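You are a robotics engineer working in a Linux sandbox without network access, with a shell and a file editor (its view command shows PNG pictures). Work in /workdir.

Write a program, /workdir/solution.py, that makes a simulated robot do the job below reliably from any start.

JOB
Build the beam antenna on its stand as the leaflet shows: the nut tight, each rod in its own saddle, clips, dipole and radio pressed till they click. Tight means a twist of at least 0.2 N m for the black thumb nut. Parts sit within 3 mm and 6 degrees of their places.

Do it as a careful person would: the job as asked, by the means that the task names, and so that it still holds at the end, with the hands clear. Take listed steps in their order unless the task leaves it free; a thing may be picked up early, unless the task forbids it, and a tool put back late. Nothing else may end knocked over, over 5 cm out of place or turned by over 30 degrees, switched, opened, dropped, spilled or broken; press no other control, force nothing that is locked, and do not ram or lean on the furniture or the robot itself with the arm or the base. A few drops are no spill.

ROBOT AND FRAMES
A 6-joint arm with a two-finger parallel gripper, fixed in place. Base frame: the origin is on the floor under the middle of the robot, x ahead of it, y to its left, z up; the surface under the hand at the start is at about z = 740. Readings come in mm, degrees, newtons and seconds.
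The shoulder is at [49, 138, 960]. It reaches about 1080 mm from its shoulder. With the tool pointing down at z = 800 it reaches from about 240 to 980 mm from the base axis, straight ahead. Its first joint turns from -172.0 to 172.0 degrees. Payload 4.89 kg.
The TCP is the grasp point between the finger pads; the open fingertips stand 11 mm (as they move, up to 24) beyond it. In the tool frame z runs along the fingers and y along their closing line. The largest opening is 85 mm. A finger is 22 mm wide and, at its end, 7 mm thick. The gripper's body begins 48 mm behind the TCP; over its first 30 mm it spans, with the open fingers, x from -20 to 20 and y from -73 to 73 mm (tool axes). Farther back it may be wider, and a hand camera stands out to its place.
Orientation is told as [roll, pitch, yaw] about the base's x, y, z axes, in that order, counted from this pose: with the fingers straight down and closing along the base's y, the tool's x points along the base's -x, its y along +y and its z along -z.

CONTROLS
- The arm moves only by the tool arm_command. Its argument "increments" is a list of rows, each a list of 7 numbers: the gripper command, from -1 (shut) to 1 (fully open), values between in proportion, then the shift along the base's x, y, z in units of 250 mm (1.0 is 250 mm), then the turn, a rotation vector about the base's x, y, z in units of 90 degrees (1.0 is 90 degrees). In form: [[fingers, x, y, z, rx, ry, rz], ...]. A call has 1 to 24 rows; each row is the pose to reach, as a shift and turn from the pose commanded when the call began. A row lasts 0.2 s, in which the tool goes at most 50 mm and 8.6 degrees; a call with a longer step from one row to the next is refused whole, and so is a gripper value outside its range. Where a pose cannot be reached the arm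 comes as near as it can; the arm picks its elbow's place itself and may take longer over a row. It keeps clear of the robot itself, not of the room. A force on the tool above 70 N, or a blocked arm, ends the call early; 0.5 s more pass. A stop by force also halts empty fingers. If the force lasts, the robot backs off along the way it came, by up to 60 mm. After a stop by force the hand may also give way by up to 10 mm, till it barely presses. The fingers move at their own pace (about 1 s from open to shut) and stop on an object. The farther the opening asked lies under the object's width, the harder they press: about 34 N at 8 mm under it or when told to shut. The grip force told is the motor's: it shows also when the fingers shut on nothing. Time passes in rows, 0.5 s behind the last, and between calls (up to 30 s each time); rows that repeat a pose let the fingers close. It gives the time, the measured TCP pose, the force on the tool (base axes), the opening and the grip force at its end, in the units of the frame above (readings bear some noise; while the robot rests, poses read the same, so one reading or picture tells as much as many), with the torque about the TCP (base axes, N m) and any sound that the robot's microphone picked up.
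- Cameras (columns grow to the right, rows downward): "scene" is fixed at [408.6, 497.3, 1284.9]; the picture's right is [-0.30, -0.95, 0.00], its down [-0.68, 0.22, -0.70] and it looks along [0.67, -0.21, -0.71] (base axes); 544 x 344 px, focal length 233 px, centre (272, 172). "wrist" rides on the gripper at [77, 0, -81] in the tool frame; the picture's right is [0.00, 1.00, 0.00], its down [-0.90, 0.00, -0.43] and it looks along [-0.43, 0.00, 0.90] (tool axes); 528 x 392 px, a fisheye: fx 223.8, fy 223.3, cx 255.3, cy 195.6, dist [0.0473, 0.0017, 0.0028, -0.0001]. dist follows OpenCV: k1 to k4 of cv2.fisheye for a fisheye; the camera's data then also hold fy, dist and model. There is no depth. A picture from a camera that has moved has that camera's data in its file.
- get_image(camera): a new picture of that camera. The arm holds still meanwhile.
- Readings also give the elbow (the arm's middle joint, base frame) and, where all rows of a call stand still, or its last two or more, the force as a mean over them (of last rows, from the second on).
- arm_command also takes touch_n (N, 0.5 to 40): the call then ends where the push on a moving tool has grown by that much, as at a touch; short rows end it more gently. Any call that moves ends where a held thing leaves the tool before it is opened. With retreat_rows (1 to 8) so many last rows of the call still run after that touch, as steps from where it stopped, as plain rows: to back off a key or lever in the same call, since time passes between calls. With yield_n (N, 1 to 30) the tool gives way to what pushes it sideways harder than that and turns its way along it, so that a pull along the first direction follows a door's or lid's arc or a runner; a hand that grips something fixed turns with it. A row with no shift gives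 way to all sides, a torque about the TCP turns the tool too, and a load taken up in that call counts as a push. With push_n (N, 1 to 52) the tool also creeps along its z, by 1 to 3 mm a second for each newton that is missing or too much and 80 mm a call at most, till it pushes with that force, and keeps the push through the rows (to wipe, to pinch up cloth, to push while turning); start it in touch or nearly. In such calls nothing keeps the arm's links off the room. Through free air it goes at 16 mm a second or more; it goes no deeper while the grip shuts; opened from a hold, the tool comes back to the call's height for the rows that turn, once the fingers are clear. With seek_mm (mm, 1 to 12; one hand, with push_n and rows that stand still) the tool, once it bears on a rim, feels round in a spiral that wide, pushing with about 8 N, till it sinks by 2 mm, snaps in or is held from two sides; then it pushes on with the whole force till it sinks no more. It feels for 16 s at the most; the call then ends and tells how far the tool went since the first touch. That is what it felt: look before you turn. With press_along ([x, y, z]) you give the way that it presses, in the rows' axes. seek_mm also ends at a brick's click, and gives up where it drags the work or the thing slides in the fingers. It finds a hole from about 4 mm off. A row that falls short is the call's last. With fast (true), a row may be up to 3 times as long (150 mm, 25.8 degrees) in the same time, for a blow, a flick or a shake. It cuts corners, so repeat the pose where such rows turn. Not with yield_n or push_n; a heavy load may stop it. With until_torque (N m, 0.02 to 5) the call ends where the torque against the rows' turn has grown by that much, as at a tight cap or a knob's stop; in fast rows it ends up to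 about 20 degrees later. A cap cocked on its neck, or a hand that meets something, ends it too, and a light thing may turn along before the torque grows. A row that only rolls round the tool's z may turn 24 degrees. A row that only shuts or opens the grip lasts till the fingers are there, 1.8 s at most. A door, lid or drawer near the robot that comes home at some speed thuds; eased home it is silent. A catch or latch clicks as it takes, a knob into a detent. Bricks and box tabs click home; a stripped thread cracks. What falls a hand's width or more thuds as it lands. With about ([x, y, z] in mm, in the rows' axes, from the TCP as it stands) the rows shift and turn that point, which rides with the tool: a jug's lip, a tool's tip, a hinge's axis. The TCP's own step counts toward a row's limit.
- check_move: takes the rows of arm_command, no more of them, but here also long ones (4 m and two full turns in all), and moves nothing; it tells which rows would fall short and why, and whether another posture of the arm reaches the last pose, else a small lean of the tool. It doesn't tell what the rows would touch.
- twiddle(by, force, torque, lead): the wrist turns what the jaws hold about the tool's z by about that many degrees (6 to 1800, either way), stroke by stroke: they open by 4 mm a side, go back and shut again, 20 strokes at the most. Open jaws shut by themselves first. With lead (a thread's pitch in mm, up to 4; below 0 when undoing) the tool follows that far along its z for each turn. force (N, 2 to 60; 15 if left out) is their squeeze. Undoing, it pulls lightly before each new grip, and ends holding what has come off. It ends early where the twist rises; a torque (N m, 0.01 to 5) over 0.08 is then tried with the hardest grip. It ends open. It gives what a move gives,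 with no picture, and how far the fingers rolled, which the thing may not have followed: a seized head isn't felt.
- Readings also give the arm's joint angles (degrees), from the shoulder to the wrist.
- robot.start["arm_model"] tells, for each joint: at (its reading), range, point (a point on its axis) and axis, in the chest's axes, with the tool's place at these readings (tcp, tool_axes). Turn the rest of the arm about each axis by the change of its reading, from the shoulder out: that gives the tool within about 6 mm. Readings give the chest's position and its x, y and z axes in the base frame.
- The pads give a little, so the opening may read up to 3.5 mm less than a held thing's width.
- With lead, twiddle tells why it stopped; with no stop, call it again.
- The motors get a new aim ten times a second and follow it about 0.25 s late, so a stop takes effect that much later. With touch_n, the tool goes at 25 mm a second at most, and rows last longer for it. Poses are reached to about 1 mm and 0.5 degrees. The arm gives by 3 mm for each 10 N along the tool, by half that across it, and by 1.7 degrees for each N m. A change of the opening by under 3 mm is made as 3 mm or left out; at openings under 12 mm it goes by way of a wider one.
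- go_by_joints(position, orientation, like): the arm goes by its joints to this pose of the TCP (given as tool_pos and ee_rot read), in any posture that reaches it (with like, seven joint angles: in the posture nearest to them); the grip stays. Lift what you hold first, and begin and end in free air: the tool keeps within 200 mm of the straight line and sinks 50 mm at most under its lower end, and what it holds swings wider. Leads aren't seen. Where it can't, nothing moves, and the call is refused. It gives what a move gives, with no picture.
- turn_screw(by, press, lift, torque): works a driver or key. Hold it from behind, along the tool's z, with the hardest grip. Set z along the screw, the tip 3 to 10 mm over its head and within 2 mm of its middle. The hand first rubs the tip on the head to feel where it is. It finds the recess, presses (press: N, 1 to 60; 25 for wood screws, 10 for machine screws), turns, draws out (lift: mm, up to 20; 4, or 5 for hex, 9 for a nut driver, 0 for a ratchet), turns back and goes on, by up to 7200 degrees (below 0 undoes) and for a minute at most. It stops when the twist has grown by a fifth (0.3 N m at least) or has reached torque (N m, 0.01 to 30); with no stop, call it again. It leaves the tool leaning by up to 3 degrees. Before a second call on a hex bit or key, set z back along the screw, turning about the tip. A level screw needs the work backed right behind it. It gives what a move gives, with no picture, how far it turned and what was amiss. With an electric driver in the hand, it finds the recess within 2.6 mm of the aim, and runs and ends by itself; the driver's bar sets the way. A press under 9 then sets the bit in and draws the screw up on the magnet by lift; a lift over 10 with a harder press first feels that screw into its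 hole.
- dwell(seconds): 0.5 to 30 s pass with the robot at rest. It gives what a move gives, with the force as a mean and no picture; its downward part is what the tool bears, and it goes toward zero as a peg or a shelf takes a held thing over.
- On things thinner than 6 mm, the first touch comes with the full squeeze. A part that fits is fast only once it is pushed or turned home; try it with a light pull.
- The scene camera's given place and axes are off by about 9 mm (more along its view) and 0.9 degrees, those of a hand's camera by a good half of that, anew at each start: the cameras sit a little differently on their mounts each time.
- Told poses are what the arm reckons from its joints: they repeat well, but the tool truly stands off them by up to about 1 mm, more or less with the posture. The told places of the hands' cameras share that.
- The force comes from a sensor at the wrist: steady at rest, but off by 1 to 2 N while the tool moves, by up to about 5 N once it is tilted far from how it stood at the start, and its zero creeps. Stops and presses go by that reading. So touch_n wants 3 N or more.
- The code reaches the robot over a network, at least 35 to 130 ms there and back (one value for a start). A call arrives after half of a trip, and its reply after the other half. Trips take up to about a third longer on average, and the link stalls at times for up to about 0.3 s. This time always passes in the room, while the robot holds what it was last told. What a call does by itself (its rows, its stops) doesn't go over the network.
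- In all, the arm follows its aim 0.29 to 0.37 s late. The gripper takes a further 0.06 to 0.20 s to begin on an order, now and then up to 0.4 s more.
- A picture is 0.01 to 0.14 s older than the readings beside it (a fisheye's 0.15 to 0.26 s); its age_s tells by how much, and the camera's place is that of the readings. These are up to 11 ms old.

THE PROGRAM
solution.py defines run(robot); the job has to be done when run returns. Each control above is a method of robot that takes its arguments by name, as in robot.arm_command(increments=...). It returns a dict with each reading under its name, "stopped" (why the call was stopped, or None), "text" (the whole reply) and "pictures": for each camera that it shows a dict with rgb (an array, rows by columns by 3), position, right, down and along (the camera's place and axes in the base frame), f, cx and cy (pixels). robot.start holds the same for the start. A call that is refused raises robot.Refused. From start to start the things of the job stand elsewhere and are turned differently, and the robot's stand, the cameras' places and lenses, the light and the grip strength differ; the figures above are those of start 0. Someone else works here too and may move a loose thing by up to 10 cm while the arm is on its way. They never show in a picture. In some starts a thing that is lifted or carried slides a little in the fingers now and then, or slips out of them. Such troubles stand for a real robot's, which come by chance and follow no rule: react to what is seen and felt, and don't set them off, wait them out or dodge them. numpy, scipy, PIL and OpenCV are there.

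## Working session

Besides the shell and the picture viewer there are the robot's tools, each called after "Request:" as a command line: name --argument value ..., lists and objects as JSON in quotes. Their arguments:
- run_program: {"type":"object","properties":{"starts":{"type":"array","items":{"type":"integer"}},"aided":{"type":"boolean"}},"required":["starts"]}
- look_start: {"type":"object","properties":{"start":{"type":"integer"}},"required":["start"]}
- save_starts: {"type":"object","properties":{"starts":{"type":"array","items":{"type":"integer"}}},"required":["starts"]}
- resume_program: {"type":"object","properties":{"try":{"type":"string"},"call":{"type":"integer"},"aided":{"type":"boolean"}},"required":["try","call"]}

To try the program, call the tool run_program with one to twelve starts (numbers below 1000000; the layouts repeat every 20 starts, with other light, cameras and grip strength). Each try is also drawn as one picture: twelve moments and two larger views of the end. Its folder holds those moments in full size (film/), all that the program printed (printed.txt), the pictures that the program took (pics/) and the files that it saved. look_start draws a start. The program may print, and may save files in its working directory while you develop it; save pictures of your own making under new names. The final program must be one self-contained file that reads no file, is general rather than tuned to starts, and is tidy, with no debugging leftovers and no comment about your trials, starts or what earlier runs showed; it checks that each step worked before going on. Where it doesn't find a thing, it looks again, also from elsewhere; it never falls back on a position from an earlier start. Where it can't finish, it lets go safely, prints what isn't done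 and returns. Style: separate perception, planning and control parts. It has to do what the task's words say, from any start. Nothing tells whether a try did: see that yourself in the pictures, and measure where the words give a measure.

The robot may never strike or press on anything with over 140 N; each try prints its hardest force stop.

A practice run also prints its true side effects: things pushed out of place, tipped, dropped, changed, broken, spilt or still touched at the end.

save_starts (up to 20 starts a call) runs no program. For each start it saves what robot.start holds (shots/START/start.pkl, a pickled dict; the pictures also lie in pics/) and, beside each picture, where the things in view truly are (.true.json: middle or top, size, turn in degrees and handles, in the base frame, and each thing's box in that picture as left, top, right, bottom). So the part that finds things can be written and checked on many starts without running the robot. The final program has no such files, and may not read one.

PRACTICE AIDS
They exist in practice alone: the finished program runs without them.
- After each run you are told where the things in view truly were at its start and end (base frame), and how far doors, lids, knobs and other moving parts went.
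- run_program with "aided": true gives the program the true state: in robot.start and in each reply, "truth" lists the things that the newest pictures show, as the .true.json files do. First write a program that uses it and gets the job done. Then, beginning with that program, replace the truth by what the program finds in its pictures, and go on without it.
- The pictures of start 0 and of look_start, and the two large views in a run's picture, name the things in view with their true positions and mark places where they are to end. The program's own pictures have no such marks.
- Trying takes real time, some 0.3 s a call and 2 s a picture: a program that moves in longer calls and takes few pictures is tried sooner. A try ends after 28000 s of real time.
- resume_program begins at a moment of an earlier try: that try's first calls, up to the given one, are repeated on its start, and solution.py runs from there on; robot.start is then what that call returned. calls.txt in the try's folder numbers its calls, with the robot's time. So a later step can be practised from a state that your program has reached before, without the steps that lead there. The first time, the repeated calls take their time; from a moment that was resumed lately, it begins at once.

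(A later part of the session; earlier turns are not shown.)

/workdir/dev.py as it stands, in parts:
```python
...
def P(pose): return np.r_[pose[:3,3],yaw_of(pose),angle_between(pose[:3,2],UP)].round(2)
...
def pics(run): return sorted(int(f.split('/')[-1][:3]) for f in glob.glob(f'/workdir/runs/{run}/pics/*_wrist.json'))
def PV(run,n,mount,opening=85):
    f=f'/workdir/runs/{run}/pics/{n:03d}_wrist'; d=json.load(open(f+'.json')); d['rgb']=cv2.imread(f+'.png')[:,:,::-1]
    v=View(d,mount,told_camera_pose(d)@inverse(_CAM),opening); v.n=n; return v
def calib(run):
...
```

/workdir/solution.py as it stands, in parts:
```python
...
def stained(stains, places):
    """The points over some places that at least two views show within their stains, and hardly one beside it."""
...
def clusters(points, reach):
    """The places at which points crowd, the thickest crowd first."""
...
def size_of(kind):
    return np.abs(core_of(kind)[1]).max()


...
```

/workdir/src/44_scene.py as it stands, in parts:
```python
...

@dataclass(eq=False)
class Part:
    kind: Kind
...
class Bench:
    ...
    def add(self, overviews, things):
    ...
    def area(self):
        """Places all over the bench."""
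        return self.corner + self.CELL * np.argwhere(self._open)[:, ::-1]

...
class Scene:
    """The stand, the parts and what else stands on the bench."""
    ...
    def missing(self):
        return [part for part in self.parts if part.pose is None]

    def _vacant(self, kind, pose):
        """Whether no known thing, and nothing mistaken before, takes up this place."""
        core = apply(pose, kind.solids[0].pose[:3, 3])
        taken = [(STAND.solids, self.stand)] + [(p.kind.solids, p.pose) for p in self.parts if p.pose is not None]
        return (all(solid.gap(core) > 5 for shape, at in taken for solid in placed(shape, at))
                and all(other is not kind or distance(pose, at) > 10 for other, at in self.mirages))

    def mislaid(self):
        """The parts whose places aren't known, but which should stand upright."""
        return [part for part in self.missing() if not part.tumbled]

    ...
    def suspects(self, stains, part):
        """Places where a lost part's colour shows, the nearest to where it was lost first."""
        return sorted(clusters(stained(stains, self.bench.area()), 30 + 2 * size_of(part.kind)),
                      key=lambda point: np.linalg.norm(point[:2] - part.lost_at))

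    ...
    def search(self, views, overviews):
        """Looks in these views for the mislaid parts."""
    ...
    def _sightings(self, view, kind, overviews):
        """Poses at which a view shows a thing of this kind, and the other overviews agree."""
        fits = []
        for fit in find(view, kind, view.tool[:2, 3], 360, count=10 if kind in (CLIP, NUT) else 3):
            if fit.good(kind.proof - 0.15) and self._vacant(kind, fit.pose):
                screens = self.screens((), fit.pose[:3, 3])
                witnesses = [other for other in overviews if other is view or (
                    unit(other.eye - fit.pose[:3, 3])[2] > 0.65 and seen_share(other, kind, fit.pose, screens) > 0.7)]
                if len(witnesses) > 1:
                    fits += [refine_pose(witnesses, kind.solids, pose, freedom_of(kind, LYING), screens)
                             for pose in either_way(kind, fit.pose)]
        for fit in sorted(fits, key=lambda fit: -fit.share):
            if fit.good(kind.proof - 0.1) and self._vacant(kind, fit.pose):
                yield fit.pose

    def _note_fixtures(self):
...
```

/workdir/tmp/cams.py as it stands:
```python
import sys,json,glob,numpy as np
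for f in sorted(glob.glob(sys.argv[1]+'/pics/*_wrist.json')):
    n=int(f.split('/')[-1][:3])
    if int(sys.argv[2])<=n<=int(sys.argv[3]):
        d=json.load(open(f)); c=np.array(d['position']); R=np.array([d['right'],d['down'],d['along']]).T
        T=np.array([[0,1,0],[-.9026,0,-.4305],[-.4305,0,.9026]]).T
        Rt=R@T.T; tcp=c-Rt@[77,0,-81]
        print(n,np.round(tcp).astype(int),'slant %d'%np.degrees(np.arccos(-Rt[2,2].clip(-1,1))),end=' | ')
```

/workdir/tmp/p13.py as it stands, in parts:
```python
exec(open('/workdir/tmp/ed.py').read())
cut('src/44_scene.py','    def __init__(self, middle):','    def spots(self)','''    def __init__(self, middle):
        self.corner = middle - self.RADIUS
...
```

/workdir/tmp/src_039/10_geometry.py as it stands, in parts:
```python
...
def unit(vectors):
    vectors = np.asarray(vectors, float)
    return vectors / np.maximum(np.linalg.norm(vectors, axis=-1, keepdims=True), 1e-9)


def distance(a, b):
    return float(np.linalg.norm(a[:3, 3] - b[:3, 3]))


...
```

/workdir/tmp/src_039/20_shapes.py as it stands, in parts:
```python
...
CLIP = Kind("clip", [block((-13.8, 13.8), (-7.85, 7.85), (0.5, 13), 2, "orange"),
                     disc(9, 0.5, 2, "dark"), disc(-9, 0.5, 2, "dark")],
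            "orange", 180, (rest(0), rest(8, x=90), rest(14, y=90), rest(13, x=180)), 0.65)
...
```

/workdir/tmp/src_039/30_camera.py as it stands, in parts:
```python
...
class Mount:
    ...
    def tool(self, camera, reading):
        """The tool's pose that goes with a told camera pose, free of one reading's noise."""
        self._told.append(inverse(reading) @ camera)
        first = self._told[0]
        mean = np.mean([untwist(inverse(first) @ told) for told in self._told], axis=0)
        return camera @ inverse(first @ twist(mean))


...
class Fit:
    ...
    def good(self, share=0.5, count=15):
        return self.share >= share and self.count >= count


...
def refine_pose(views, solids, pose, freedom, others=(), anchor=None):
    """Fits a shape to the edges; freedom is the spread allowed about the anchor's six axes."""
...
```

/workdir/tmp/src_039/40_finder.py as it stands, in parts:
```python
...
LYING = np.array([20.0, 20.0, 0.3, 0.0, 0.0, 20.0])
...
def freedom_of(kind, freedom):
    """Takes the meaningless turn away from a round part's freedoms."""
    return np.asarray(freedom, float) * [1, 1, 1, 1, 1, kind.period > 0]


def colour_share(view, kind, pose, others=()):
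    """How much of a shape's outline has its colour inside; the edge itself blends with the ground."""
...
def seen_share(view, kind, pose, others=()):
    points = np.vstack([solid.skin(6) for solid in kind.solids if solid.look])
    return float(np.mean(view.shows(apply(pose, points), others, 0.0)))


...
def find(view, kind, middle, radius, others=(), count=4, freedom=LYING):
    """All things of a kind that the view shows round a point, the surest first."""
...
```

```bash
cd /workdir && cat > tmp/s3.py <<'EOF'
exec(open('/workdir/dev.py').read())
run=sys.argv[1]; m,stand=calib(run)
for group in sys.argv[2:]:
    ov=[PV(run,int(n),m) for n in group.split(',')]
    sc=Scene(); sc.stand=stand; kind=CLIP
    for vi,view in enumerate(ov):
        for fit in find(view,kind,view.tool[:2,3],360,count=10):
            if fit.good(kind.proof-0.15):
                screens=sc.screens((),fit.pose[:3,3])
                w=[o for o in ov if o is view or (unit(o.eye-fit.pose[:3,3])[2]>0.65 and seen_share(o,kind,fit.pose,screens)>0.7)]
                f=refine_pose(w,kind.solids,fit.pose,freedom_of(kind,LYING),screens)
                print(view.n,'%.2f w%d %.2f/%d'%(fit.share,len(w),f.share,f.count),P(f.pose),np.array([colour_share(o,kind,f.pose,screens) for o in w]))
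EOF
python3 tmp/s3.py 044_start307 329,331 329,331,342,344,346,348,350; cat runs/039_start304/printed.txt; python3 tmp/cams.py runs/039_start304 0 999 | tr '|' '\n' | awk '{gsub(/[][]/,""); if ($3<-200) print}' | tr '\n' '|'
```

```text
331 0.71 w2 0.71/49 [ 776.14 -607.28  739.99   96.82    0.  ] [0.96 0.92]
331 0.71 w5 0.66/130 [ 776.69 -607.69  740.07   92.52    0.  ] [0.96 0.96 0.93 0.96 0.96]
348 0.85 w2 0.87/52 [520.65 299.83 740.04  77.11   0.  ] [1. 1.]
348 0.75 w2 0.85/46 [546.92 376.31 740.09  43.5    0.  ] [1. 1.]
350 1.00 w2 0.85/46 [546.92 376.31 740.09  43.33   0.  ] [1. 1.]
350 1.00 w1 1.00/25 [546.01 521.55 739.99  36.77   0.  ] [1.]
350 0.96 w2 0.87/52 [520.65 299.82 740.04  77.13   0.  ] [1. 1.]
350 0.67 w2 0.42/33 [721.51 372.84 740.01  91.01   0.  ] [0. 1.]
Setback: the clip isn't where it was seen.
Setback: the clip isn't where it was seen.
Setback: stopped in row 14: the held thing left the tool.
The antenna is built.
 300  776 -297  820 slant 0 | 305  776 -387 1052 slant 0 | 307  776 -207 1051 slant 0 | 312  774 -558  821 slant 0 | 318  684 -573 1051 slant 0 | 320  768 -464 1052 slant 0 | 322  759 -480 1051 slant 0 | |
```

```bash
cd /workdir && cat src/43_tumbled.py src/52_planner.py
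```

```text
# ----------------------------------------------------------------------------
# Perception: finding a lost part, wherever and however it has come to lie.
# ----------------------------------------------------------------------------

LEVEL = np.array([5.0, 5.0, 5.0, 0.2, 0.2, 15.0])
ASKEW = np.array([5.0, 5.0, 5.0, 15.0, 15.0, 15.0])
WOOD_HUE = 38.0              # wood is redder than this, brass mostly yellower


def confusable(look, other):
    if look in COLOURS and other in COLOURS:
        return abs(wrap(COLOURS[look][0] - COLOURS[other][0])) < 26
    return look == other


class Stain:
    """Where a view shows a kind's colour that no known thing accounts for."""

    def __init__(self, view, kind, things):
        self.view = view
        colours = view.rgb / view.white
        size = int(45 * view.focal[0] / (view.eye[2] - BENCH_Z)) | 1
        if kind.look == "dark":
            level = colours.max(2)
            mask = (level < 0.6 * ndimage.grey_closing(level, size)) & (np.ptp(colours, axis=2) < 0.3 * level + 6)
        else:
            mask = colour_score(colours, kind.look) > 0.5
            mask &= ~ndimage.grey_opening(mask, size)
        if kind.look == "brass":
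            hue = cv2.cvtColor(colours.astype(np.float32), cv2.COLOR_RGB2HSV)[..., 0]
            mask &= (hue > WOOD_HUE) | ~self._covered(things, lambda look: look == "wood")
        alike = self._covered(things, lambda look: confusable(kind.look, look))
        self.depths = np.where(view.clear & ~alike, self._depths(things), 0.0)
        self.away = ndimage.distance_transform_edt(~(mask & (self.depths > 0))) / view.focal[0]

    def _pixels(self, points):
        pixels = np.clip(np.rint(self.view.project(points)).astype(int), 0, np.array(self.view.clear.shape[::-1]) - 1)
        return pixels[..., 1], pixels[..., 0]

    def _depths(self, things):
        """For each pixel, how far off the nearest of some things is."""
        points = points_of(things)
        depths = np.full(self.view.clear.shape, np.inf)
        np.minimum.at(depths, self._pixels(points), np.linalg.norm(points - self.view.eye, axis=1))
        return ndimage.minimum_filter(depths, 5)

    def _covered(self, things, wanted):
        """The pixels that show solids with certain looks."""
        return np.isfinite(self._depths([([solid for solid in solids if wanted(solid.look)], pose)
                                         for solids, pose in things]))

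    def misses(self, points):
        """How far points lie beside the stain, up to 10 mm; NaN where they can't be seen."""
        pixels, far = self._pixels(points), np.linalg.norm(points - self.view.eye, axis=-1)
        return np.where(self.depths[pixels] > far - 6, np.minimum(self.away[pixels] * far, 10), np.nan)


def stained(stains, places):
    """The points over some places that at least two views show within their stains, and hardly one beside it."""
    heights = BENCH_Z + np.arange(4, 115, 6)
    points = np.c_[np.repeat(places, len(heights), axis=0), np.tile(heights, len(places))]
    misses = np.array([stain.misses(points) for stain in stains])
    hits = (misses < 2.5).sum(0)
    return points[(hits >= 2) & (hits > 2 * (misses > 4).sum(0))]


def clusters(points, reach):
    """The places at which points crowd, the thickest crowd first."""
    while len(points) >= 4:
        tree = cKDTree(points)
        crowd = tree.query_ball_point(points, 14.0, return_length=True)
        if crowd.max() < 4:
            return
        middle = points[tree.query_ball_point(points[np.argmax(crowd)], reach)].mean(0)
        yield middle
        points = points[np.linalg.norm(points - points[np.argmax(crowd)], axis=1) > reach]


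@lru_cache(maxsize=None)
def core_of(kind):
    """The middle of a kind's coloured solids, and points on them as seen from there."""
    points = surface_points(tuple(s for s in kind.solids if s.look == kind.look and s.half.min() > 0.1))
    middle = (points.min(0) + points.max(0)) / 2
    return shift(*middle), (points - middle)[np.linspace(0, len(points) - 1, 70).astype(int)]


def middle_of(kind, pose):
    return (pose @ core_of(kind)[0])[:3, 3]


def size_of(kind):
    return np.abs(core_of(kind)[1]).max()


@lru_cache(maxsize=None)
def turnings(kind):
    """The quarter turns about a part's core that each make it look different."""
    found = {}
    for vector in Rotation.create_group("O").as_rotvec(degrees=True):
        solids = placed(kind.solids, turn(*vector) @ inverse(core_of(kind)[0]))
        shape = frozenset(tuple(np.rint(np.r_[s.pose[:3, 3], np.abs(s.pose[:3, :3]) @ s.half] + 0.01)) for s in solids)
        found.setdefault(shape, turn(*vector))
    return list(found.values())


def stain_cost(stains, points, rotations, places):
    """For many poses of some points, how badly they miss the stains or sink into the bench."""
    world = np.einsum("nij,kj->nki", rotations, points) + places[:, None]
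    misses = [np.nan_to_num(stain.misses(world), nan=1.5).mean(1) for stain in stains]
    return np.mean(misses, axis=0) + 0.3 * np.maximum(BENCH_Z - world[..., 2].min(1), 0)


def fill_stains(stains, kind, seeds, level):
    """The pose of a part's core that best lies within the stains, by a random search that narrows."""
    random, points = np.random.default_rng(0), core_of(kind)[1]
    free = np.array([0, 0, 1] if level else [1, 1, 1])
    rotations = Rotation.from_rotvec(random.uniform(-math.pi, math.pi, (2400, 3)) * free).as_matrix()
    rotations = rotations @ random.choice([rest[:3, :3] for rest in kind.rests], len(rotations))
    places = random.choice(seeds, len(rotations)) - np.einsum("nij,nj->ni", rotations,
                                                              random.choice(points, len(rotations)))
    for size, kept in zip(np.geomspace(8, 0.4, 14), np.geomspace(100, 10, 14).astype(int)):
        best = np.repeat(np.argsort(stain_cost(stains, points, rotations, places))[:kept], 600 // kept)
        steps = random.normal(0, size, (len(best), 6))
        steps[::600 // kept] = 0
        rotations = Rotation.from_rotvec(steps[:, 3:] * free / size_of(kind)).as_matrix() @ rotations[best]
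        places = places[best] + steps[:, :3] / 2
    pose = shift(*places[0])
    pose[:3, :3] = rotations[0]
    return pose


def squared(kind, pose):
    """Takes the meaningless spin out of a round part's pose, so that one of its cross axes lies level."""
    x, y, z = pose[2, :3]
    if kind in RODS.values():
        return pose @ turn(y=math.degrees(math.atan2(x, z)))
    return pose if kind.period else pose @ turn(z=math.degrees(math.atan2(y, x)))


def hole_evidence(views, clip, screens):
    """From -1 to 1: whether a clip's two holes show where its pose has them; 0 if they face no view."""
    grid = apply(clip, [[(x, y, 0.5) for x in (-9, 9, -3, 0, 3)] for y in (-2, 0, 2)])
    views = [view for view in views if angle_between(clip[:3, 3] - view.eye, clip[:3, 2]) < 74]
    levels = [view.sample(view.project(grid)).mean(2) + 1 for view in views
              if view.shows(grid.reshape(-1, 3), screens).all()]
    dips = [np.max(1 - level[:, :2].max(1) / level[:, 2:].min(1)) for level in levels]
    return float(np.clip((max(dips) - 0.17) / 0.1, -1, 1)) if dips else 0.0


def fit_tumbled(views, kind, point, things, screens):
    """Fits a part that lies in any way near a point; the fit's share is less if nothing would bear it."""
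    stains = [Stain(view, kind, things) for view in views]
    middle, core = core_of(kind)
    skin = surface_points(tuple(kind.solids))
    steps = np.arange(-35 - size_of(kind), 36 + size_of(kind), 3.0)
    seeds = stained(stains, point[:2] + np.stack(np.meshgrid(steps, steps), -1).reshape(-1, 2))
    bearers, guesses, fits = cKDTree(points_of(things)), [], [Fit(None, 0.0, 0)]
    spans = np.array([3, 3, 0, 0, 0, math.degrees(2.5 / size_of(kind))])
    for level in (True, False) if len(seeds) else ():
        cores = fill_stains(stains, kind, seeds, level) @ np.array(turnings(kind))
        costs = stain_cost(stains, core, cores[:, :3, :3], cores[:, :3, 3])
        for pose in cores[costs < min(costs.min() + 1.2, 3.0)] @ inverse(middle):
            guesses.append((pose, LEVEL if level else ASKEW, 0.04 if level else 0.08))
            height = apply(pose, skin)[:, 2].min() - BENCH_Z
            if level and height < 12:
                guesses.append((raised(pose, 0.2 - height), LYING, 0.0))
    for pose, freedom, doubt in guesses:
        fit = fit_level(views, kind.solids, pose, spans, freedom, screens, middle_of(kind, pose))
        points = apply(fit.pose, skin)
        gap = min(points[:, 2].min() - BENCH_Z, max(bearers.query(points)[0].min() - 1.0, 0))
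        doubt += 0.04 * np.clip(abs(gap) - 1.2, 0, 6)
        if kind is CLIP:
            doubt -= 0.1 * hole_evidence(views, fit.pose, screens)
        fits.append(Fit(squared(kind, fit.pose), fit.share - doubt, fit.count))
    return max(fits, key=lambda fit: (fit.share - 0.6) * fit.count ** 0.5)


# ----------------------------------------------------------------------------
# Planning: picks, paths and parking places.
# ----------------------------------------------------------------------------

NUT_STROKE = 76.0            # longer strokes would sweep the fingers into the saddles


@dataclass
class Transfer:
    """How a part goes from where it lies to a goal."""
    pinch: Pinch
    grip: np.ndarray         # the tool in the part's frame
    source: np.ndarray       # the part's pose, or one of its lookalikes
    opening: float           # the fingers' opening as they come in
    back: float              # the hand comes in along its axis from so far back
    cost: float
    goal: np.ndarray = None


@dataclass
class Drag:
    """How the hand drags a part along the bench."""
    landing: np.ndarray      # here the open hand comes down,
    start: np.ndarray        # here it shuts,
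    end: np.ndarray          # and here it lets go
    width: float


def backed(tool, length):
    return tool @ shift(z=-length)


def bite(points):
    """The span of the points between the pads, told from the fingertips, and the area that the pads cover of them.

    The area is nil for a wedge, which would be squeezed out.
    """
    x, y, z = points.T
    held, next_to = (np.abs(x) < 11) & (z < 0), (np.abs(x) < 16) & (z < 5)
    if held.sum() < 12 or np.ptp(y[next_to]) > np.ptp(y[held]) + 5:
        return 0.0, 0.0, 0.0
    return y[held].min(), y[held].max(), cv2.contourArea(cv2.convexHull(points[held, ::2].astype(np.float32)))


class Planner:
    """Chooses grips and ways that the arm can manage without touching anything."""

    LOOK_BACK = 50.0         # the hand looks at a part from so far behind its grip
    LET_GO = 7.0             # it opens by so much to let go
    SLANT = 64.0             # and slants by so much at most

    def __init__(self, reach, scene):
        self.reach, self.scene = reach, scene
        self.shunned = []    # the tool's poses at which a grip has failed

    def _arm_fits(self, clutter, tool):
        """Whether the arm reaches a pose with its wrist clear of the bench and all on it."""
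        if slant(tool) > self.SLANT or not self.reach.allows(tool):
            return False
        if slant(tool) < 20:
            return True
        wrist, solids = self.reach.wrist(tool), self.reach.wrist_solids()
        leans_out = tool[:2, 2] @ unit(tool[:2, 3]) < -0.3
        return (lowest(solids, wrist) > BENCH_Z + 25 and clutter.room(solids, [wrist]) > 10
                and (not leans_out or self.scene.bench.open_at(placed(hand_solids(0), tool) + placed(solids, wrist))))

    def hand_room(self, clutter, tool, width, opening):
        """The least gap round the hand as it comes in along its axis and shuts."""
        way = [backed(tool, length) for length in (0, 12, 25, self.LOOK_BACK)]
        if not (self._arm_fits(clutter, tool) and self._arm_fits(clutter, way[-1])
                and min(lowest(hand_solids(gap), tool) for gap in (width, opening)) > BENCH_Z + 1.0):
            return -1.0
        room = clutter.room(hand_solids(opening), way)
        return min(room, clutter.room(hand_solids(width), [tool])) if room > 0 else room

    def awkwardness(self, tool):
        """Favours an upright hand, and a wrist near its middle, which keeps the camera on the robot's side."""
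        return (self.reach.posture(tool)[1] / 90) ** 2 + slant(tool) / 8

    def _shunning(self, tool):
        return 10 * sum(near(tool, old, 6, 10) for old in self.shunned)

    def _way_out(self, clutter, tool, solids):
        """How far the hand must draw back with these solids till the way up is clear; None if it never is."""
        for back in (self.LOOK_BACK, 80.0, 110.0, 140.0):
            door = backed(tool, back)
            way = [backed(tool, length) for length in np.arange(25, back, 15)]
            if not self._arm_fits(clutter, door) or clutter.room(solids, way) < 2:
                return None
            if clutter.room(solids, [raised(door, height) for height in range(0, 100, 15)]) >= 4:
                return back
        return None

    def picks(self, kind, pose, clutter, grips, least=2.0):
        """Yields the ways to take a part that lies at a pose, as transfers without a goal."""
        for source, (pinch, grip) in itertools.product(lookalikes(kind, pose), grips):
            tool = source @ grip
            for spare in (16.0, 9.0):
                opening = pinch.width + spare
                room = self.hand_room(clutter, tool, pinch.width, opening)
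                back = room >= least and self._way_out(
                    clutter, tool, hand_solids(opening) + placed(kind.solids, inverse(grip)))
                if back:
                    cost = pinch.cost + self.awkwardness(tool) + 6 / room + 8 / spare + self._shunning(tool)
                    yield Transfer(pinch, grip, source, opening, back, cost)
                    break

    def _transfer(self, picks, goals, clutter):
        """The best of the picks by which a part can be brought to one of the goals, or None."""
        best = None
        for way in sorted(picks, key=lambda way: way.cost):
            for goal in goals if best is None or way.cost < best.cost else ():
                tool, width = goal @ way.grip, way.pinch.width
                room = self.hand_room(clutter, tool, width, width + self.LET_GO)
                cost = way.cost + self.awkwardness(tool) + 6 / max(room, 1e-3)
                descent = [raised(tool, height) for height in range(20, 100, 15)]
                if room >= 0.5 and (best is None or cost < best.cost) and clutter.room(hand_solids(width), descent) > 2:
                    best = replace(way, goal=goal, cost=cost)
        return best

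    def mounting(self, part, swing):
        """The way to bring a part straight to its seat, with the grip swung no further than this; else None."""
        goal, clutter = self.scene.goal(part), Clutter(self.scene.things([part]))
        goals = lookalikes(part.kind, goal)
        if part.kind is NUT:
            goals, swing = [goal @ turn(z=yaw + NUT_STROKE / 2) for yaw in (0, 180)], 0
        return self._transfer(self.picks(part.kind, part.pose, clutter, grips_of(part.kind, swing)), goals, clutter)

    def can_let_go(self, clutter, kind, tool, width):
        """Whether the hand may go to a pose with a part and open there; the nut it must hold straight."""
        straight = kind is not NUT or slant(tool) < 4
        return straight and self.hand_room(clutter, tool, width, width + self.LET_GO) >= 0

    def nut_grip(self, seat, yaw):
        """The tool's pose round the seated nut, turned by yaw from straight across the boom."""
        return min((seat @ turn(z=yaw) @ grip for _, grip in grips_of(NUT, 0)), key=self.awkwardness)

    def pushing(self, part, height):
        """The tool's pose with the shut fingertips on top of a seated part, or None."""
        clutter = Clutter(self.scene.things([part]))
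        top = self.scene.goal(part) @ shift(z=height)
        tools = [top @ turn(z=yaw) @ DOWN @ turn(y=tilt) @ shift(11 * np.sign(tilt), 0, -finger_length(0))
                 for tilt in (0, 15, -15, 30, -30) for yaw in (0, 90, 180, 270)]
        return min((tool for tool in tools if self.hand_room(clutter, tool, 0.0, 0.0) >= 1),
                   key=self.awkwardness, default=None)

    def shut_in(self, part):
        """Whether a loose part couldn't be taken in its turn, with the earlier ones mounted."""
        scene = self.scene
        if part.mounted or part.pose is None or part is scene.boom:
            return False
        earlier = scene.parts[:scene.parts.index(part)]
        clutter = Clutter(scene.things([part, *earlier]) + [(p.kind.solids, scene.goal(p)) for p in earlier])
        return not any(self.picks(part.kind, part.pose, clutter, next_grips(part.kind, part.pose), least=3.0))

    def barring(self, part):
        """The unclipped rod nearest to a part, if the part could be dragged with such rods off; else None."""
        rods = self.scene.unclipped()
        if rods and self.dragging(part, without=rods):
            return min(rods, key=lambda rod: distance(rod.pose, part.pose))
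        return None

    def _free_places(self, part, rest, least):
        """Bare places within reach, the nearest first: for each, the poses in which a part is easy to take."""
        scene, kind = self.scene, part.kind
        clutter = Clutter(scene.things([part]) + [(p.kind.solids, scene.goal(p)) for p in scene.parts])
        crowd = cKDTree(clutter.points[:, :2])
        outline = surface_points(tuple(kind.solids))[::7]
        tried = [np.full(2, np.inf)]
        for spot in sorted(scene.bench.spots(), key=lambda spot: np.linalg.norm(spot - part.pose[:2, 3])):
            if (np.linalg.norm(spot - part.pose[:2, 3]) < least or np.linalg.norm(tried - spot, axis=1).min() < 45
                    or not self.reach.allows(hand_at(*spot, BENCH_Z + 90))):
                continue
            poses = [upright(*spot, BENCH_Z, heading(part.pose) + yaw) @ rest for yaw in range(0, 360, 45)]
            poses = [pose for pose in poses for points in [apply(pose, outline)[:, :2]]
                     if scene.bench.room(points).min() > 20 and crowd.query(points)[0].min() > 32]
            if poses:
                tried.append(spot)
                yield [pose for pose in poses if any(self.picks(kind, pose, clutter, next_grips(kind, pose), 8.0))]

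    def parking(self, part, least):
        """The way to bring a part to a free place at least so far off, as upright as may be; else None."""
        kind, clutter = part.kind, Clutter(self.scene.things([part]))
        for grips in (next_grips(kind, part.pose), grips_of(kind, 180, True)):
            picks = list(self.picks(kind, part.pose, clutter, grips))
            for rest in kind.rests:
                fitting = [way for way in picks if slant(rest @ way.grip) < self.SLANT]
                for poses in itertools.islice(self._free_places(part, rest, least), 10 if fitting else 0):
                    way = self._transfer(fitting, poses, clutter)
                    if way:
                        return way
        return None

    def _hand_fits(self, clutter, tool, solids):
        return (self._arm_fits(clutter, tool) and lowest(solids, tool) > BENCH_Z + 1
                and clutter.room(solids, [tool], 2) > 1)

    def _snatches(self, part, itself, clutter):
        """Yields (cost, tool, width) for the ways to have the fingers round a part, however it is turned to them."""
        middle = middle_of(part.kind, part.pose)
        far = max(itself.points - middle, key=np.linalg.norm)
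        spots = [middle + share * far for share in ((0, 0.7, -0.7) if size_of(part.kind) > 30 else (0,))]
        for spot, yaw, tilt, height, past in itertools.product(
                spots, range(0, 360, 15), (0, 20, -20, 40, -40, 52, -52, 60, -60), (2, 8), range(-10, 11, 5)):
            tips = hand_at(*spot[:2], max(spot[2] - 12, BENCH_Z) + height, yaw)
            tips = tips @ shift(past, 0, -11 * abs(math.sin(math.radians(tilt)))) @ turn(y=tilt)
            low, high, area = bite(apply(inverse(tips), itself.points))
            width = high - low
            if area > 40 and width < 55:
                tool = tips @ shift(0, low + width / 2, -finger_length(width))
                if self._hand_fits(clutter, tool, hand_solids(width + self.LET_GO)):
                    yield width / 4 + 800 / area + self.awkwardness(tool) + self._shunning(tool), tool, width

    def dragging(self, part, without=()):
        """The way to drag a part that can't be taken properly furthest into the open; else None."""
        clutter, itself = Clutter(self.scene.things([part, *without])), Clutter([(part.kind.solids, part.pose)])
        crowd, points = cKDTree(clutter.points[:, :2]), itself.points[::25]

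        @lru_cache(maxsize=None)
        def openness(step):
            return np.minimum(crowd.query((points + step)[:, :2], k=200)[0].mean(1), 65).mean()

        best, most = None, -np.inf
        snatches = sorted(self._snatches(part, itself, clutter), key=lambda snatch: snatch[0])
        for cost, tool, width in snatches[:20]:
            hand = hand_solids(width + self.LET_GO)
            from_above = (self._way_out(clutter, tool, hand) == self.LOOK_BACK
                          and self.hand_room(clutter, tool, width, width + self.LET_GO) > 1)
            for yaw in range(0, 360, 30):
                ends = [shift(*length * turn(z=yaw)[:3, 0]) @ tool for length in range(10, 170, 10)]
                way_in = [backed(tool, length) for length in (16, 8)] if from_above else ends
                for end in ends if itself.room(hand, [*way_in, tool], 2) > 1.5 else ():
                    step = (end - tool)[:3, 3]
                    if not (self._hand_fits(clutter, end, hand)
                            and clutter.room(part.kind.solids, [shift(*step + 3 * UP) @ part.pose], 2) > 0
                            and self.scene.bench.under(points + step + 30 * unit(step)).all()):
                        break
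                    gain = openness(tuple(step.round())) - openness((0, 0, 0)) - 0.03 * np.linalg.norm(step)
                    worth = gain - cost
                    if gain > 4 and worth > most and self._way_out(clutter, end, hand) == self.LOOK_BACK:
                        best, most = Drag(tool if from_above else end, tool, end, width), worth
        return best

    def route(self, start, end, solids, clutter):
        """Corners of a way up, across and down on which the solids, riding on the tool, keep clear."""
        floor = BENCH_Z + 170 if max(slant(start), slant(end)) > 20 else BENCH_Z
        for height in np.arange(max(start[2, 3], end[2, 3], floor), BENCH_Z + 330, 12.0):
            over_start, over_end = (self.reach.within(raised(pose, height - pose[2, 3])) for pose in (start, end))
            across = self.reach.line(over_start, over_end, 14.0, 6.0)
            if lowest(solids, over_start) > BENCH_Z + 12 and clutter.room(solids, across) >= 12:
                break
        return over_start, over_end, end


def next_grips(kind, pose):
    """The grips that bring a part nearer to its seat: from above if it is upright, else those that turn it."""
    swing = max(15 * round(lean_of(pose) / 15) - 30, 0)
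    return grips_of(kind, swing, swing > 0)
```

```bash
cd /workdir && python3 - <<'EOF'
p='src/44_scene.py'; s=open(p).read()
old="""            if fit.good(kind.proof - 0.1) and self._vacant(kind, fit.pose):
                yield fit.pose
"""
new="""            least = np.interp(distance(fit.pose, self.stand), (500, 700), (0.63, 0.82))    # far off lie other kits
            if fit.good(max(kind.proof - 0.1, least)) and self._vacant(kind, fit.pose):
                yield fit.pose
"""
assert s.count(old)==1; open(p,'w').write(s.replace(old,new))
EOF
cat > tmp/s4.py <<'EOF'
import sys; sys.path.insert(0,'/workdir')
exec(open('/workdir/dev.py').read())
from multiprocessing import Pool
def one(run):
    m,stand=calib(run)
    ns=pics(run)[1:]
    ov=[PV(run,n,m) for n in ns[:4]]
    sc=Scene(); sc.stand=stand
    sc.search(ov,ov)
    for n in ns[10:14]:
        v=PV(run,n,m)
        if not sc.mislaid() or v.tool[2,3]<1030: break
        ov.append(v); sc.search([v],ov)
    far={}
    for p in sc.parts:
        if p.pose is not None: far[p.kind.name[-4:]]=max(far.get(p.kind.name[-4:],0),int(distance(p.pose,stand)))
    print(run,len(ov),'missing',[p.kind.name for p in sc.missing()],far,flush=True)
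if __name__=='__main__':
    runs=[r for r in sorted(os.listdir('/workdir/runs')) if r[:3] in sys.argv[1:]]
    with Pool(2) as p: p.map(one,runs,1)
EOF
time OMP_NUM_THREADS=1 OPENBLAS_NUM_THREADS=1 python3 tmp/s4.py 028 029 035 039 044 > tmp/o1.txt; cut -c1-130 tmp/o1.txt
```

```text
028_start200 4 missing [] {'boom': 164, 'nut': 79, ' rod': 346, 'clip': 193, 'pole': 97, 'adio': 373}
028_start201 5 missing [] {'boom': 156, 'nut': 256, ' rod': 334, 'clip': 158, 'pole': 477, 'adio': 365}
028_start203 4 missing [] {'boom': 108, 'nut': 471, ' rod': 353, 'clip': 169, 'pole': 298, 'adio': 374}
028_start202 5 missing [] {'boom': 176, 'nut': 103, ' rod': 310, 'clip': 178, 'pole': 149, 'adio': 302}
028_start204 4 missing [] {'boom': 171, 'nut': 86, ' rod': 257, 'clip': 193, 'pole': 368, 'adio': 384}
028_start205 4 missing [] {'boom': 167, 'nut': 78, ' rod': 372, 'clip': 184, 'pole': 84, 'adio': 381}
028_start206 4 missing [] {'boom': 90, 'nut': 459, ' rod': 391, 'clip': 199, 'pole': 330, 'adio': 316}
028_start207 4 missing [] {'boom': 198, 'nut': 201, ' rod': 391, 'clip': 160, 'pole': 108, 'adio': 376}
028_start209 4 missing [] {'boom': 106, 'nut': 91, ' rod': 298, 'clip': 159, 'pole': 427, 'adio': 380}
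028_start208 5 missing [] {'boom': 146, 'nut': 434, ' rod': 267, 'clip': 173, 'pole': 386, 'adio': 315}
028_start211 4 missing [] {'boom': 137, 'nut': 121, ' rod': 384, 'clip': 172, 'pole': 403, 'adio': 325}
028_start210 4 missing [] {'boom': 156, 'nut': 133, ' rod': 382, 'clip': 178, 'pole': 88, 'adio': 374}
029_start212 4 missing [] {'boom': 95, 'nut': 118, ' rod': 359, 'clip': 192, 'pole': 454, 'adio': 359}
029_start213 5 missing [] {'boom': 132, 'nut': 114, ' rod': 403, 'clip': 211, 'pole': 332, 'adio': 387}
029_start214 4 missing [] {'boom': 154, 'nut': 136, ' rod': 288, 'clip': 238, 'pole': 470, 'adio': 349}
029_start215 4 missing [] {'boom': 127, 'nut': 398, ' rod': 337, 'clip': 187, 'pole': 440, 'adio': 312}
029_start216 4 missing [] {'boom': 151, 'nut': 108, ' rod': 402, 'clip': 194, 'pole': 432, 'adio': 298}
029_start217 4 missing [] {'boom': 142, 'nut': 130, ' rod': 409, 'clip': 200, 'pole': 335, 'adio': 359}
029_start219 5 missing [] {'boom': 165, 'nut': 96, ' rod': 373, 'clip': 200, 'pole': 119, 'adio': 356}
029_start218 5 missing [] {'boom': 107, 'nut': 120, ' rod': 407, 'clip': 213, 'pole': 337, 'adio': 290}
029_start220 5 missing [] {'boom': 164, 'nut': 79, ' rod': 346, 'clip': 193, 'pole': 97, 'adio': 373}
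029_start221 5 missing [] {'boom': 156, 'nut': 256, ' rod': 334, 'clip': 159, 'pole': 477, 'adio': 365}
029_start223 4 missing [] {'boom': 107, 'nut': 471, ' rod': 353, 'clip': 169, 'pole': 297, 'adio': 374}
029_start222 5 missing [] {'boom': 176, 'nut': 103, ' rod': 310, 'clip': 179, 'pole': 149, 'adio': 302}
035_start1002 5 missing [] {'boom': 176, 'nut': 103, ' rod': 309, 'clip': 178, 'pole': 149, 'adio': 302}
035_start1013 5 missing [] {'boom': 132, 'nut': 114, ' rod': 403, 'clip': 211, 'pole': 332, 'adio': 387}
035_start1017 4 missing [] {'boom': 142, 'nut': 130, ' rod': 408, 'clip': 200, 'pole': 335, 'adio': 359}
035_start1021 5 missing [] {'boom': 157, 'nut': 256, ' rod': 334, 'clip': 158, 'pole': 478, 'adio': 365}
035_start1033 5 missing [] {'boom': 132, 'nut': 114, ' rod': 403, 'clip': 212, 'pole': 332, 'adio': 387}
035_start1048 5 missing [] {'boom': 145, 'nut': 434, ' rod': 267, 'clip': 174, 'pole': 386, 'adio': 314}
035_start1059 5 missing [] {'boom': 166, 'nut': 96, ' rod': 373, 'clip': 200, 'pole': 119, 'adio': 356}
035_start1054 4 missing [] {'boom': 154, 'nut': 136, ' rod': 288, 'clip': 238, 'pole': 470, 'adio': 350}
035_start1087 4 missing [] {'boom': 199, 'nut': 201, ' rod': 391, 'clip': 160, 'pole': 107, 'adio': 377}
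035_start1088 5 missing [] {'boom': 144, 'nut': 433, ' rod': 267, 'clip': 173, 'pole': 386, 'adio': 314}
035_start1095 4 missing [] {'boom': 127, 'nut': 398, ' rod': 337, 'clip': 188, 'pole': 441, 'adio': 312}
035_start218 5 missing [] {'boom': 107, 'nut': 120, ' rod': 407, 'clip': 213, 'pole': 337, 'adio': 290}
039_start300 5 missing [] {'boom': 164, 'nut': 79, ' rod': 346, 'clip': 193, 'pole': 97, 'adio': 374}
039_start301 5 missing [] {'boom': 156, 'nut': 256, ' rod': 334, 'clip': 158, 'pole': 477, 'adio': 365}
039_start302 4 missing [] {'boom': 176, 'nut': 103, ' rod': 309, 'clip': 179, 'pole': 149, 'adio': 302}
039_start303 4 missing [] {'boom': 107, 'nut': 471, ' rod': 352, 'clip': 168, 'pole': 297, 'adio': 374}
039_start304 4 missing [] {'boom': 171, 'nut': 86, ' rod': 257, 'clip': 193, 'pole': 369, 'adio': 384}
039_start305 4 missing [] {'boom': 167, 'nut': 78, ' rod': 372, 'clip': 183, 'pole': 84, 'adio': 380}
039_start306 4 missing [] {'boom': 90, 'nut': 459, ' rod': 390, 'clip': 199, 'pole': 330, 'adio': 316}
039_start307 4 missing [] {'boom': 198, 'nut': 201, ' rod': 391, 'clip': 160, 'pole': 107, 'adio': 376}
039_start308 5 missing [] {'boom': 145, 'nut': 434, ' rod': 268, 'clip': 174, 'pole': 386, 'adio': 315}
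039_start309 4 missing [] {'boom': 106, 'nut': 91, ' rod': 298, 'clip': 158, 'pole': 427, 'adio': 380}
039_start310 4 missing [] {'boom': 157, 'nut': 133, ' rod': 383, 'clip': 178, 'pole': 88, 'adio': 374}
039_start311 4 missing [] {'boom': 137, 'nut': 121, ' rod': 385, 'clip': 172, 'pole': 404, 'adio': 325}
044_start300 5 missing [] {'boom': 164, 'nut': 79, ' rod': 346, 'clip': 193, 'pole': 97, 'adio': 374}
044_start307 4 missing [] {'boom': 199, 'nut': 201, ' rod': 391, 'clip': 160, 'pole': 107, 'adio': 376}
044_start309 4 missing [] {'boom': 106, 'nut': 91, ' rod': 298, 'clip': 158, 'pole': 427, 'adio': 380}
real	5m11.653s
user	10m3.173s
sys	0m5.377s
```

```bash
cd /workdir && python3 - <<'EOF'
p='src/44_scene.py'; s=open(p).read()
def sub(a,b):
    global s
    assert s.count(a)==1,a; s=s.replace(a,b)
sub("""            least = np.interp(distance(fit.pose, self.stand), (500, 700), (0.63, 0.82))    # far off lie other kits
""","""            least = 0.63 if distance(fit.pose, self.stand) < KIT_RADIUS else 0.82
""")
sub("""        return sorted(clusters(stained(stains, self.bench.area()), 30 + 2 * size_of(part.kind)),
""","""        places = self.bench.area()
        places = places[np.linalg.norm(places - self.stand[:2, 3], axis=1) < KIT_RADIUS]
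        return sorted(clusters(stained(stains, places), 30 + 2 * size_of(part.kind)),
""")
sub("""@dataclass(eq=False)
class Part:""","""KIT_RADIUS = 620.0           # what lies further from the stand is more likely a piece of another kit


@dataclass(eq=False)
class Part:""")
open(p,'w').write(s)
EOF
./build.sh; python3 -m pyflakes solution.py 2>&1 | head; awk 'length>120' solution.py | wc -l; grep -n -i -E "trial|start [0-9]|run [0-9]|debug|TODO|open\(" solution.py
python3 - <<'EOF'
import ast,re
s=open('/workdir/solution.py').read(); t=ast.parse(s)
names=set()
for n in ast.walk(t):
    if isinstance(n,(ast.FunctionDef,ast.ClassDef)): names.add(n.name)
for n in t.body:
    if isinstance(n,ast.Assign):
        for x in ast.walk(n.targets[0]):
            if isinstance(x,ast.Name): names.add(x.id)
    if isinstance(n,(ast.Import,ast.ImportFrom)):
        for a in n.names: names.add(a.asname or a.name)
print([n for n in names if len(re.findall(r'\b'+n+r'\b',s))<2])
EOF
cat src/00_head.py src/60_arm.py
```

```text
2260 solution.py
python3.13: No module named pyflakes
0
[]
"""Builds the beam antenna on its stand, as the leaflet shows.

Perception fits the kit's shapes to the edges in the hand camera's pictures.
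Planning chooses grips, paths and parking places that keep clear of all that was seen.
Control takes the parts in the leaflet's order and checks each step by touch, sound and sight;
a part that was moved or has slipped out is sought again, and its step is repeated.
"""

import itertools
import math
from collections import Counter
from dataclasses import dataclass, replace
from functools import cached_property, lru_cache

import cv2
import numpy as np
from scipy import ndimage
from scipy.spatial import cKDTree
from scipy.spatial.transform import Rotation

# ----------------------------------------------------------------------------
# Control: moving the arm.
# ----------------------------------------------------------------------------

class Setback(Exception):
    """A step didn't go as planned; it may be tried again."""


def tool_pose(reply):
    pose = shift(*reply["tool_pos"])
    pose[:3, :3] = Rotation.from_euler("xyz", reply["ee_rot"], degrees=True).as_matrix()
    return pose @ DOWN


class Arm:
    """The robot's controls in terms of poses."""

    ROWS = 20
    GIVE = 0.3               # mm that the arm gives for each newton along the tool

    def __init__(self, robot, mount):
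        self.robot, self.mount = robot, mount
        self.reach = Reach(robot.start)
        self.asked_opening = FULL_OPENING
        self.clicks = 0          # the parts heard to click home, less those heard to pop out again
        self._note(robot.start)
        self.aim = self.pose     # the pose that the motors were last given

    def _note(self, reply):
        self.pose, self.opening = tool_pose(reply), reply["width"]
        self.force = np.array(reply["contact_force"], float)
        self.stop = (reply.get("stopped") or "").split("; the commanded")[0]
        heard = " ".join(line for line in reply.get("text", "").splitlines() if line.startswith("heard"))
        self.clicks += heard.count("snap") + heard.count("click") - heard.count("pop")

    def _call(self, control, **arguments):
        try:
            reply = control(**arguments)
        except self.robot.Refused as refusal:
            raise Setback(f"a move was refused ({refusal})") from refusal
        self._note(reply)
        if not self.stop and "out of reach" in reply["text"]:
            self.stop = "out of reach"

    def _row(self, pose, opening):
        rotation = untwist(pose @ inverse(self.aim))[3:]
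        fingers = float(np.clip(2 * opening / FULL_OPENING - 1, -1, 1))
        return [fingers, *((pose - self.aim)[:3, 3] / 250).tolist(), *(rotation / 90).tolist()]

    def follow(self, poses, openings=None, **options):
        """Runs through poses, a row each; tells whether nothing stopped the arm."""
        steps = list(zip(poses, openings or [self.asked_opening] * len(poses)))
        for first in range(0, len(steps), self.ROWS):
            batch = steps[first:first + self.ROWS]
            self._call(self.robot.arm_command, increments=[self._row(*step) for step in batch], **options)
            self.aim, self.asked_opening = batch[-1]
            if self.stop:
                self.aim = self.pose
                return False
        return True

    def _legs(self, corners, step, turn_step):
        poses = [self.aim]
        for corner in corners:
            poses += self.reach.line(poses[-1], corner, step, turn_step)
        return poses[1:]

    def travel(self, *corners, pace=36.0):
        """Goes through free air by straight legs."""
        poses = self._legs(corners, pace, 7.0)
        arrived = self.follow(poses + poses[-1:] * 2) and near(self.pose, self.aim, 4.0, 2.0)
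        trust = 0.3 if near(self.pose, self.aim, 1.2, 0.8) else 1.0
        self.aim = self.aim @ twist(trust * untwist(inverse(self.aim) @ self.pose))
        if not arrived:
            raise Setback(self.stop or "the arm didn't get where it was sent")

    def feel(self, *corners, force=5.0, pace=4.0):
        """Goes slowly by straight legs; tells whether it touched something on the way."""
        return not self.follow(self._legs(corners, pace, 3.0), touch_n=force)

    def set_opening(self, opening):
        self.follow([self.aim], [max(opening, 0.0)])

    def open_wide(self):
        if self.asked_opening < FULL_OPENING:
            self.set_opening(FULL_OPENING)

    def press(self, force, rows=6, **options):
        """Pushes straight down with a force."""
        if self.follow([self.aim] * rows, push_n=force, press_along=[0.0, 0.0, -1.0], **options):
            self.aim = raised(self.pose, -self.GIVE * self.force[2])

    def rolling(self, angle, sink=0.0):
        """Rows that roll the tool about its own axis, as it sinks along it."""
        count = math.ceil(abs(angle) / 20)
        return [self.aim @ upright(0, 0, sink * k / count, angle * k / count) for k in range(1, count + 1)]

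    def twiddle(self, **options):
        self._call(self.robot.twiddle, **options)
        self.aim, self.asked_opening = self.pose, self.opening

    def look(self):
        picture = self.robot.get_image(camera="wrist")["pictures"]["wrist"]
        return View(picture, self.mount, self.pose, self.opening)
```

```bash
cd /workdir && cp solution.py tmp/final_045.py && rm -rf tmp/src_045 && cp -r src tmp/src_045 && tail -5 solution.py
```

```text
        return tight


def run(robot):
    Builder(robot).build()
```

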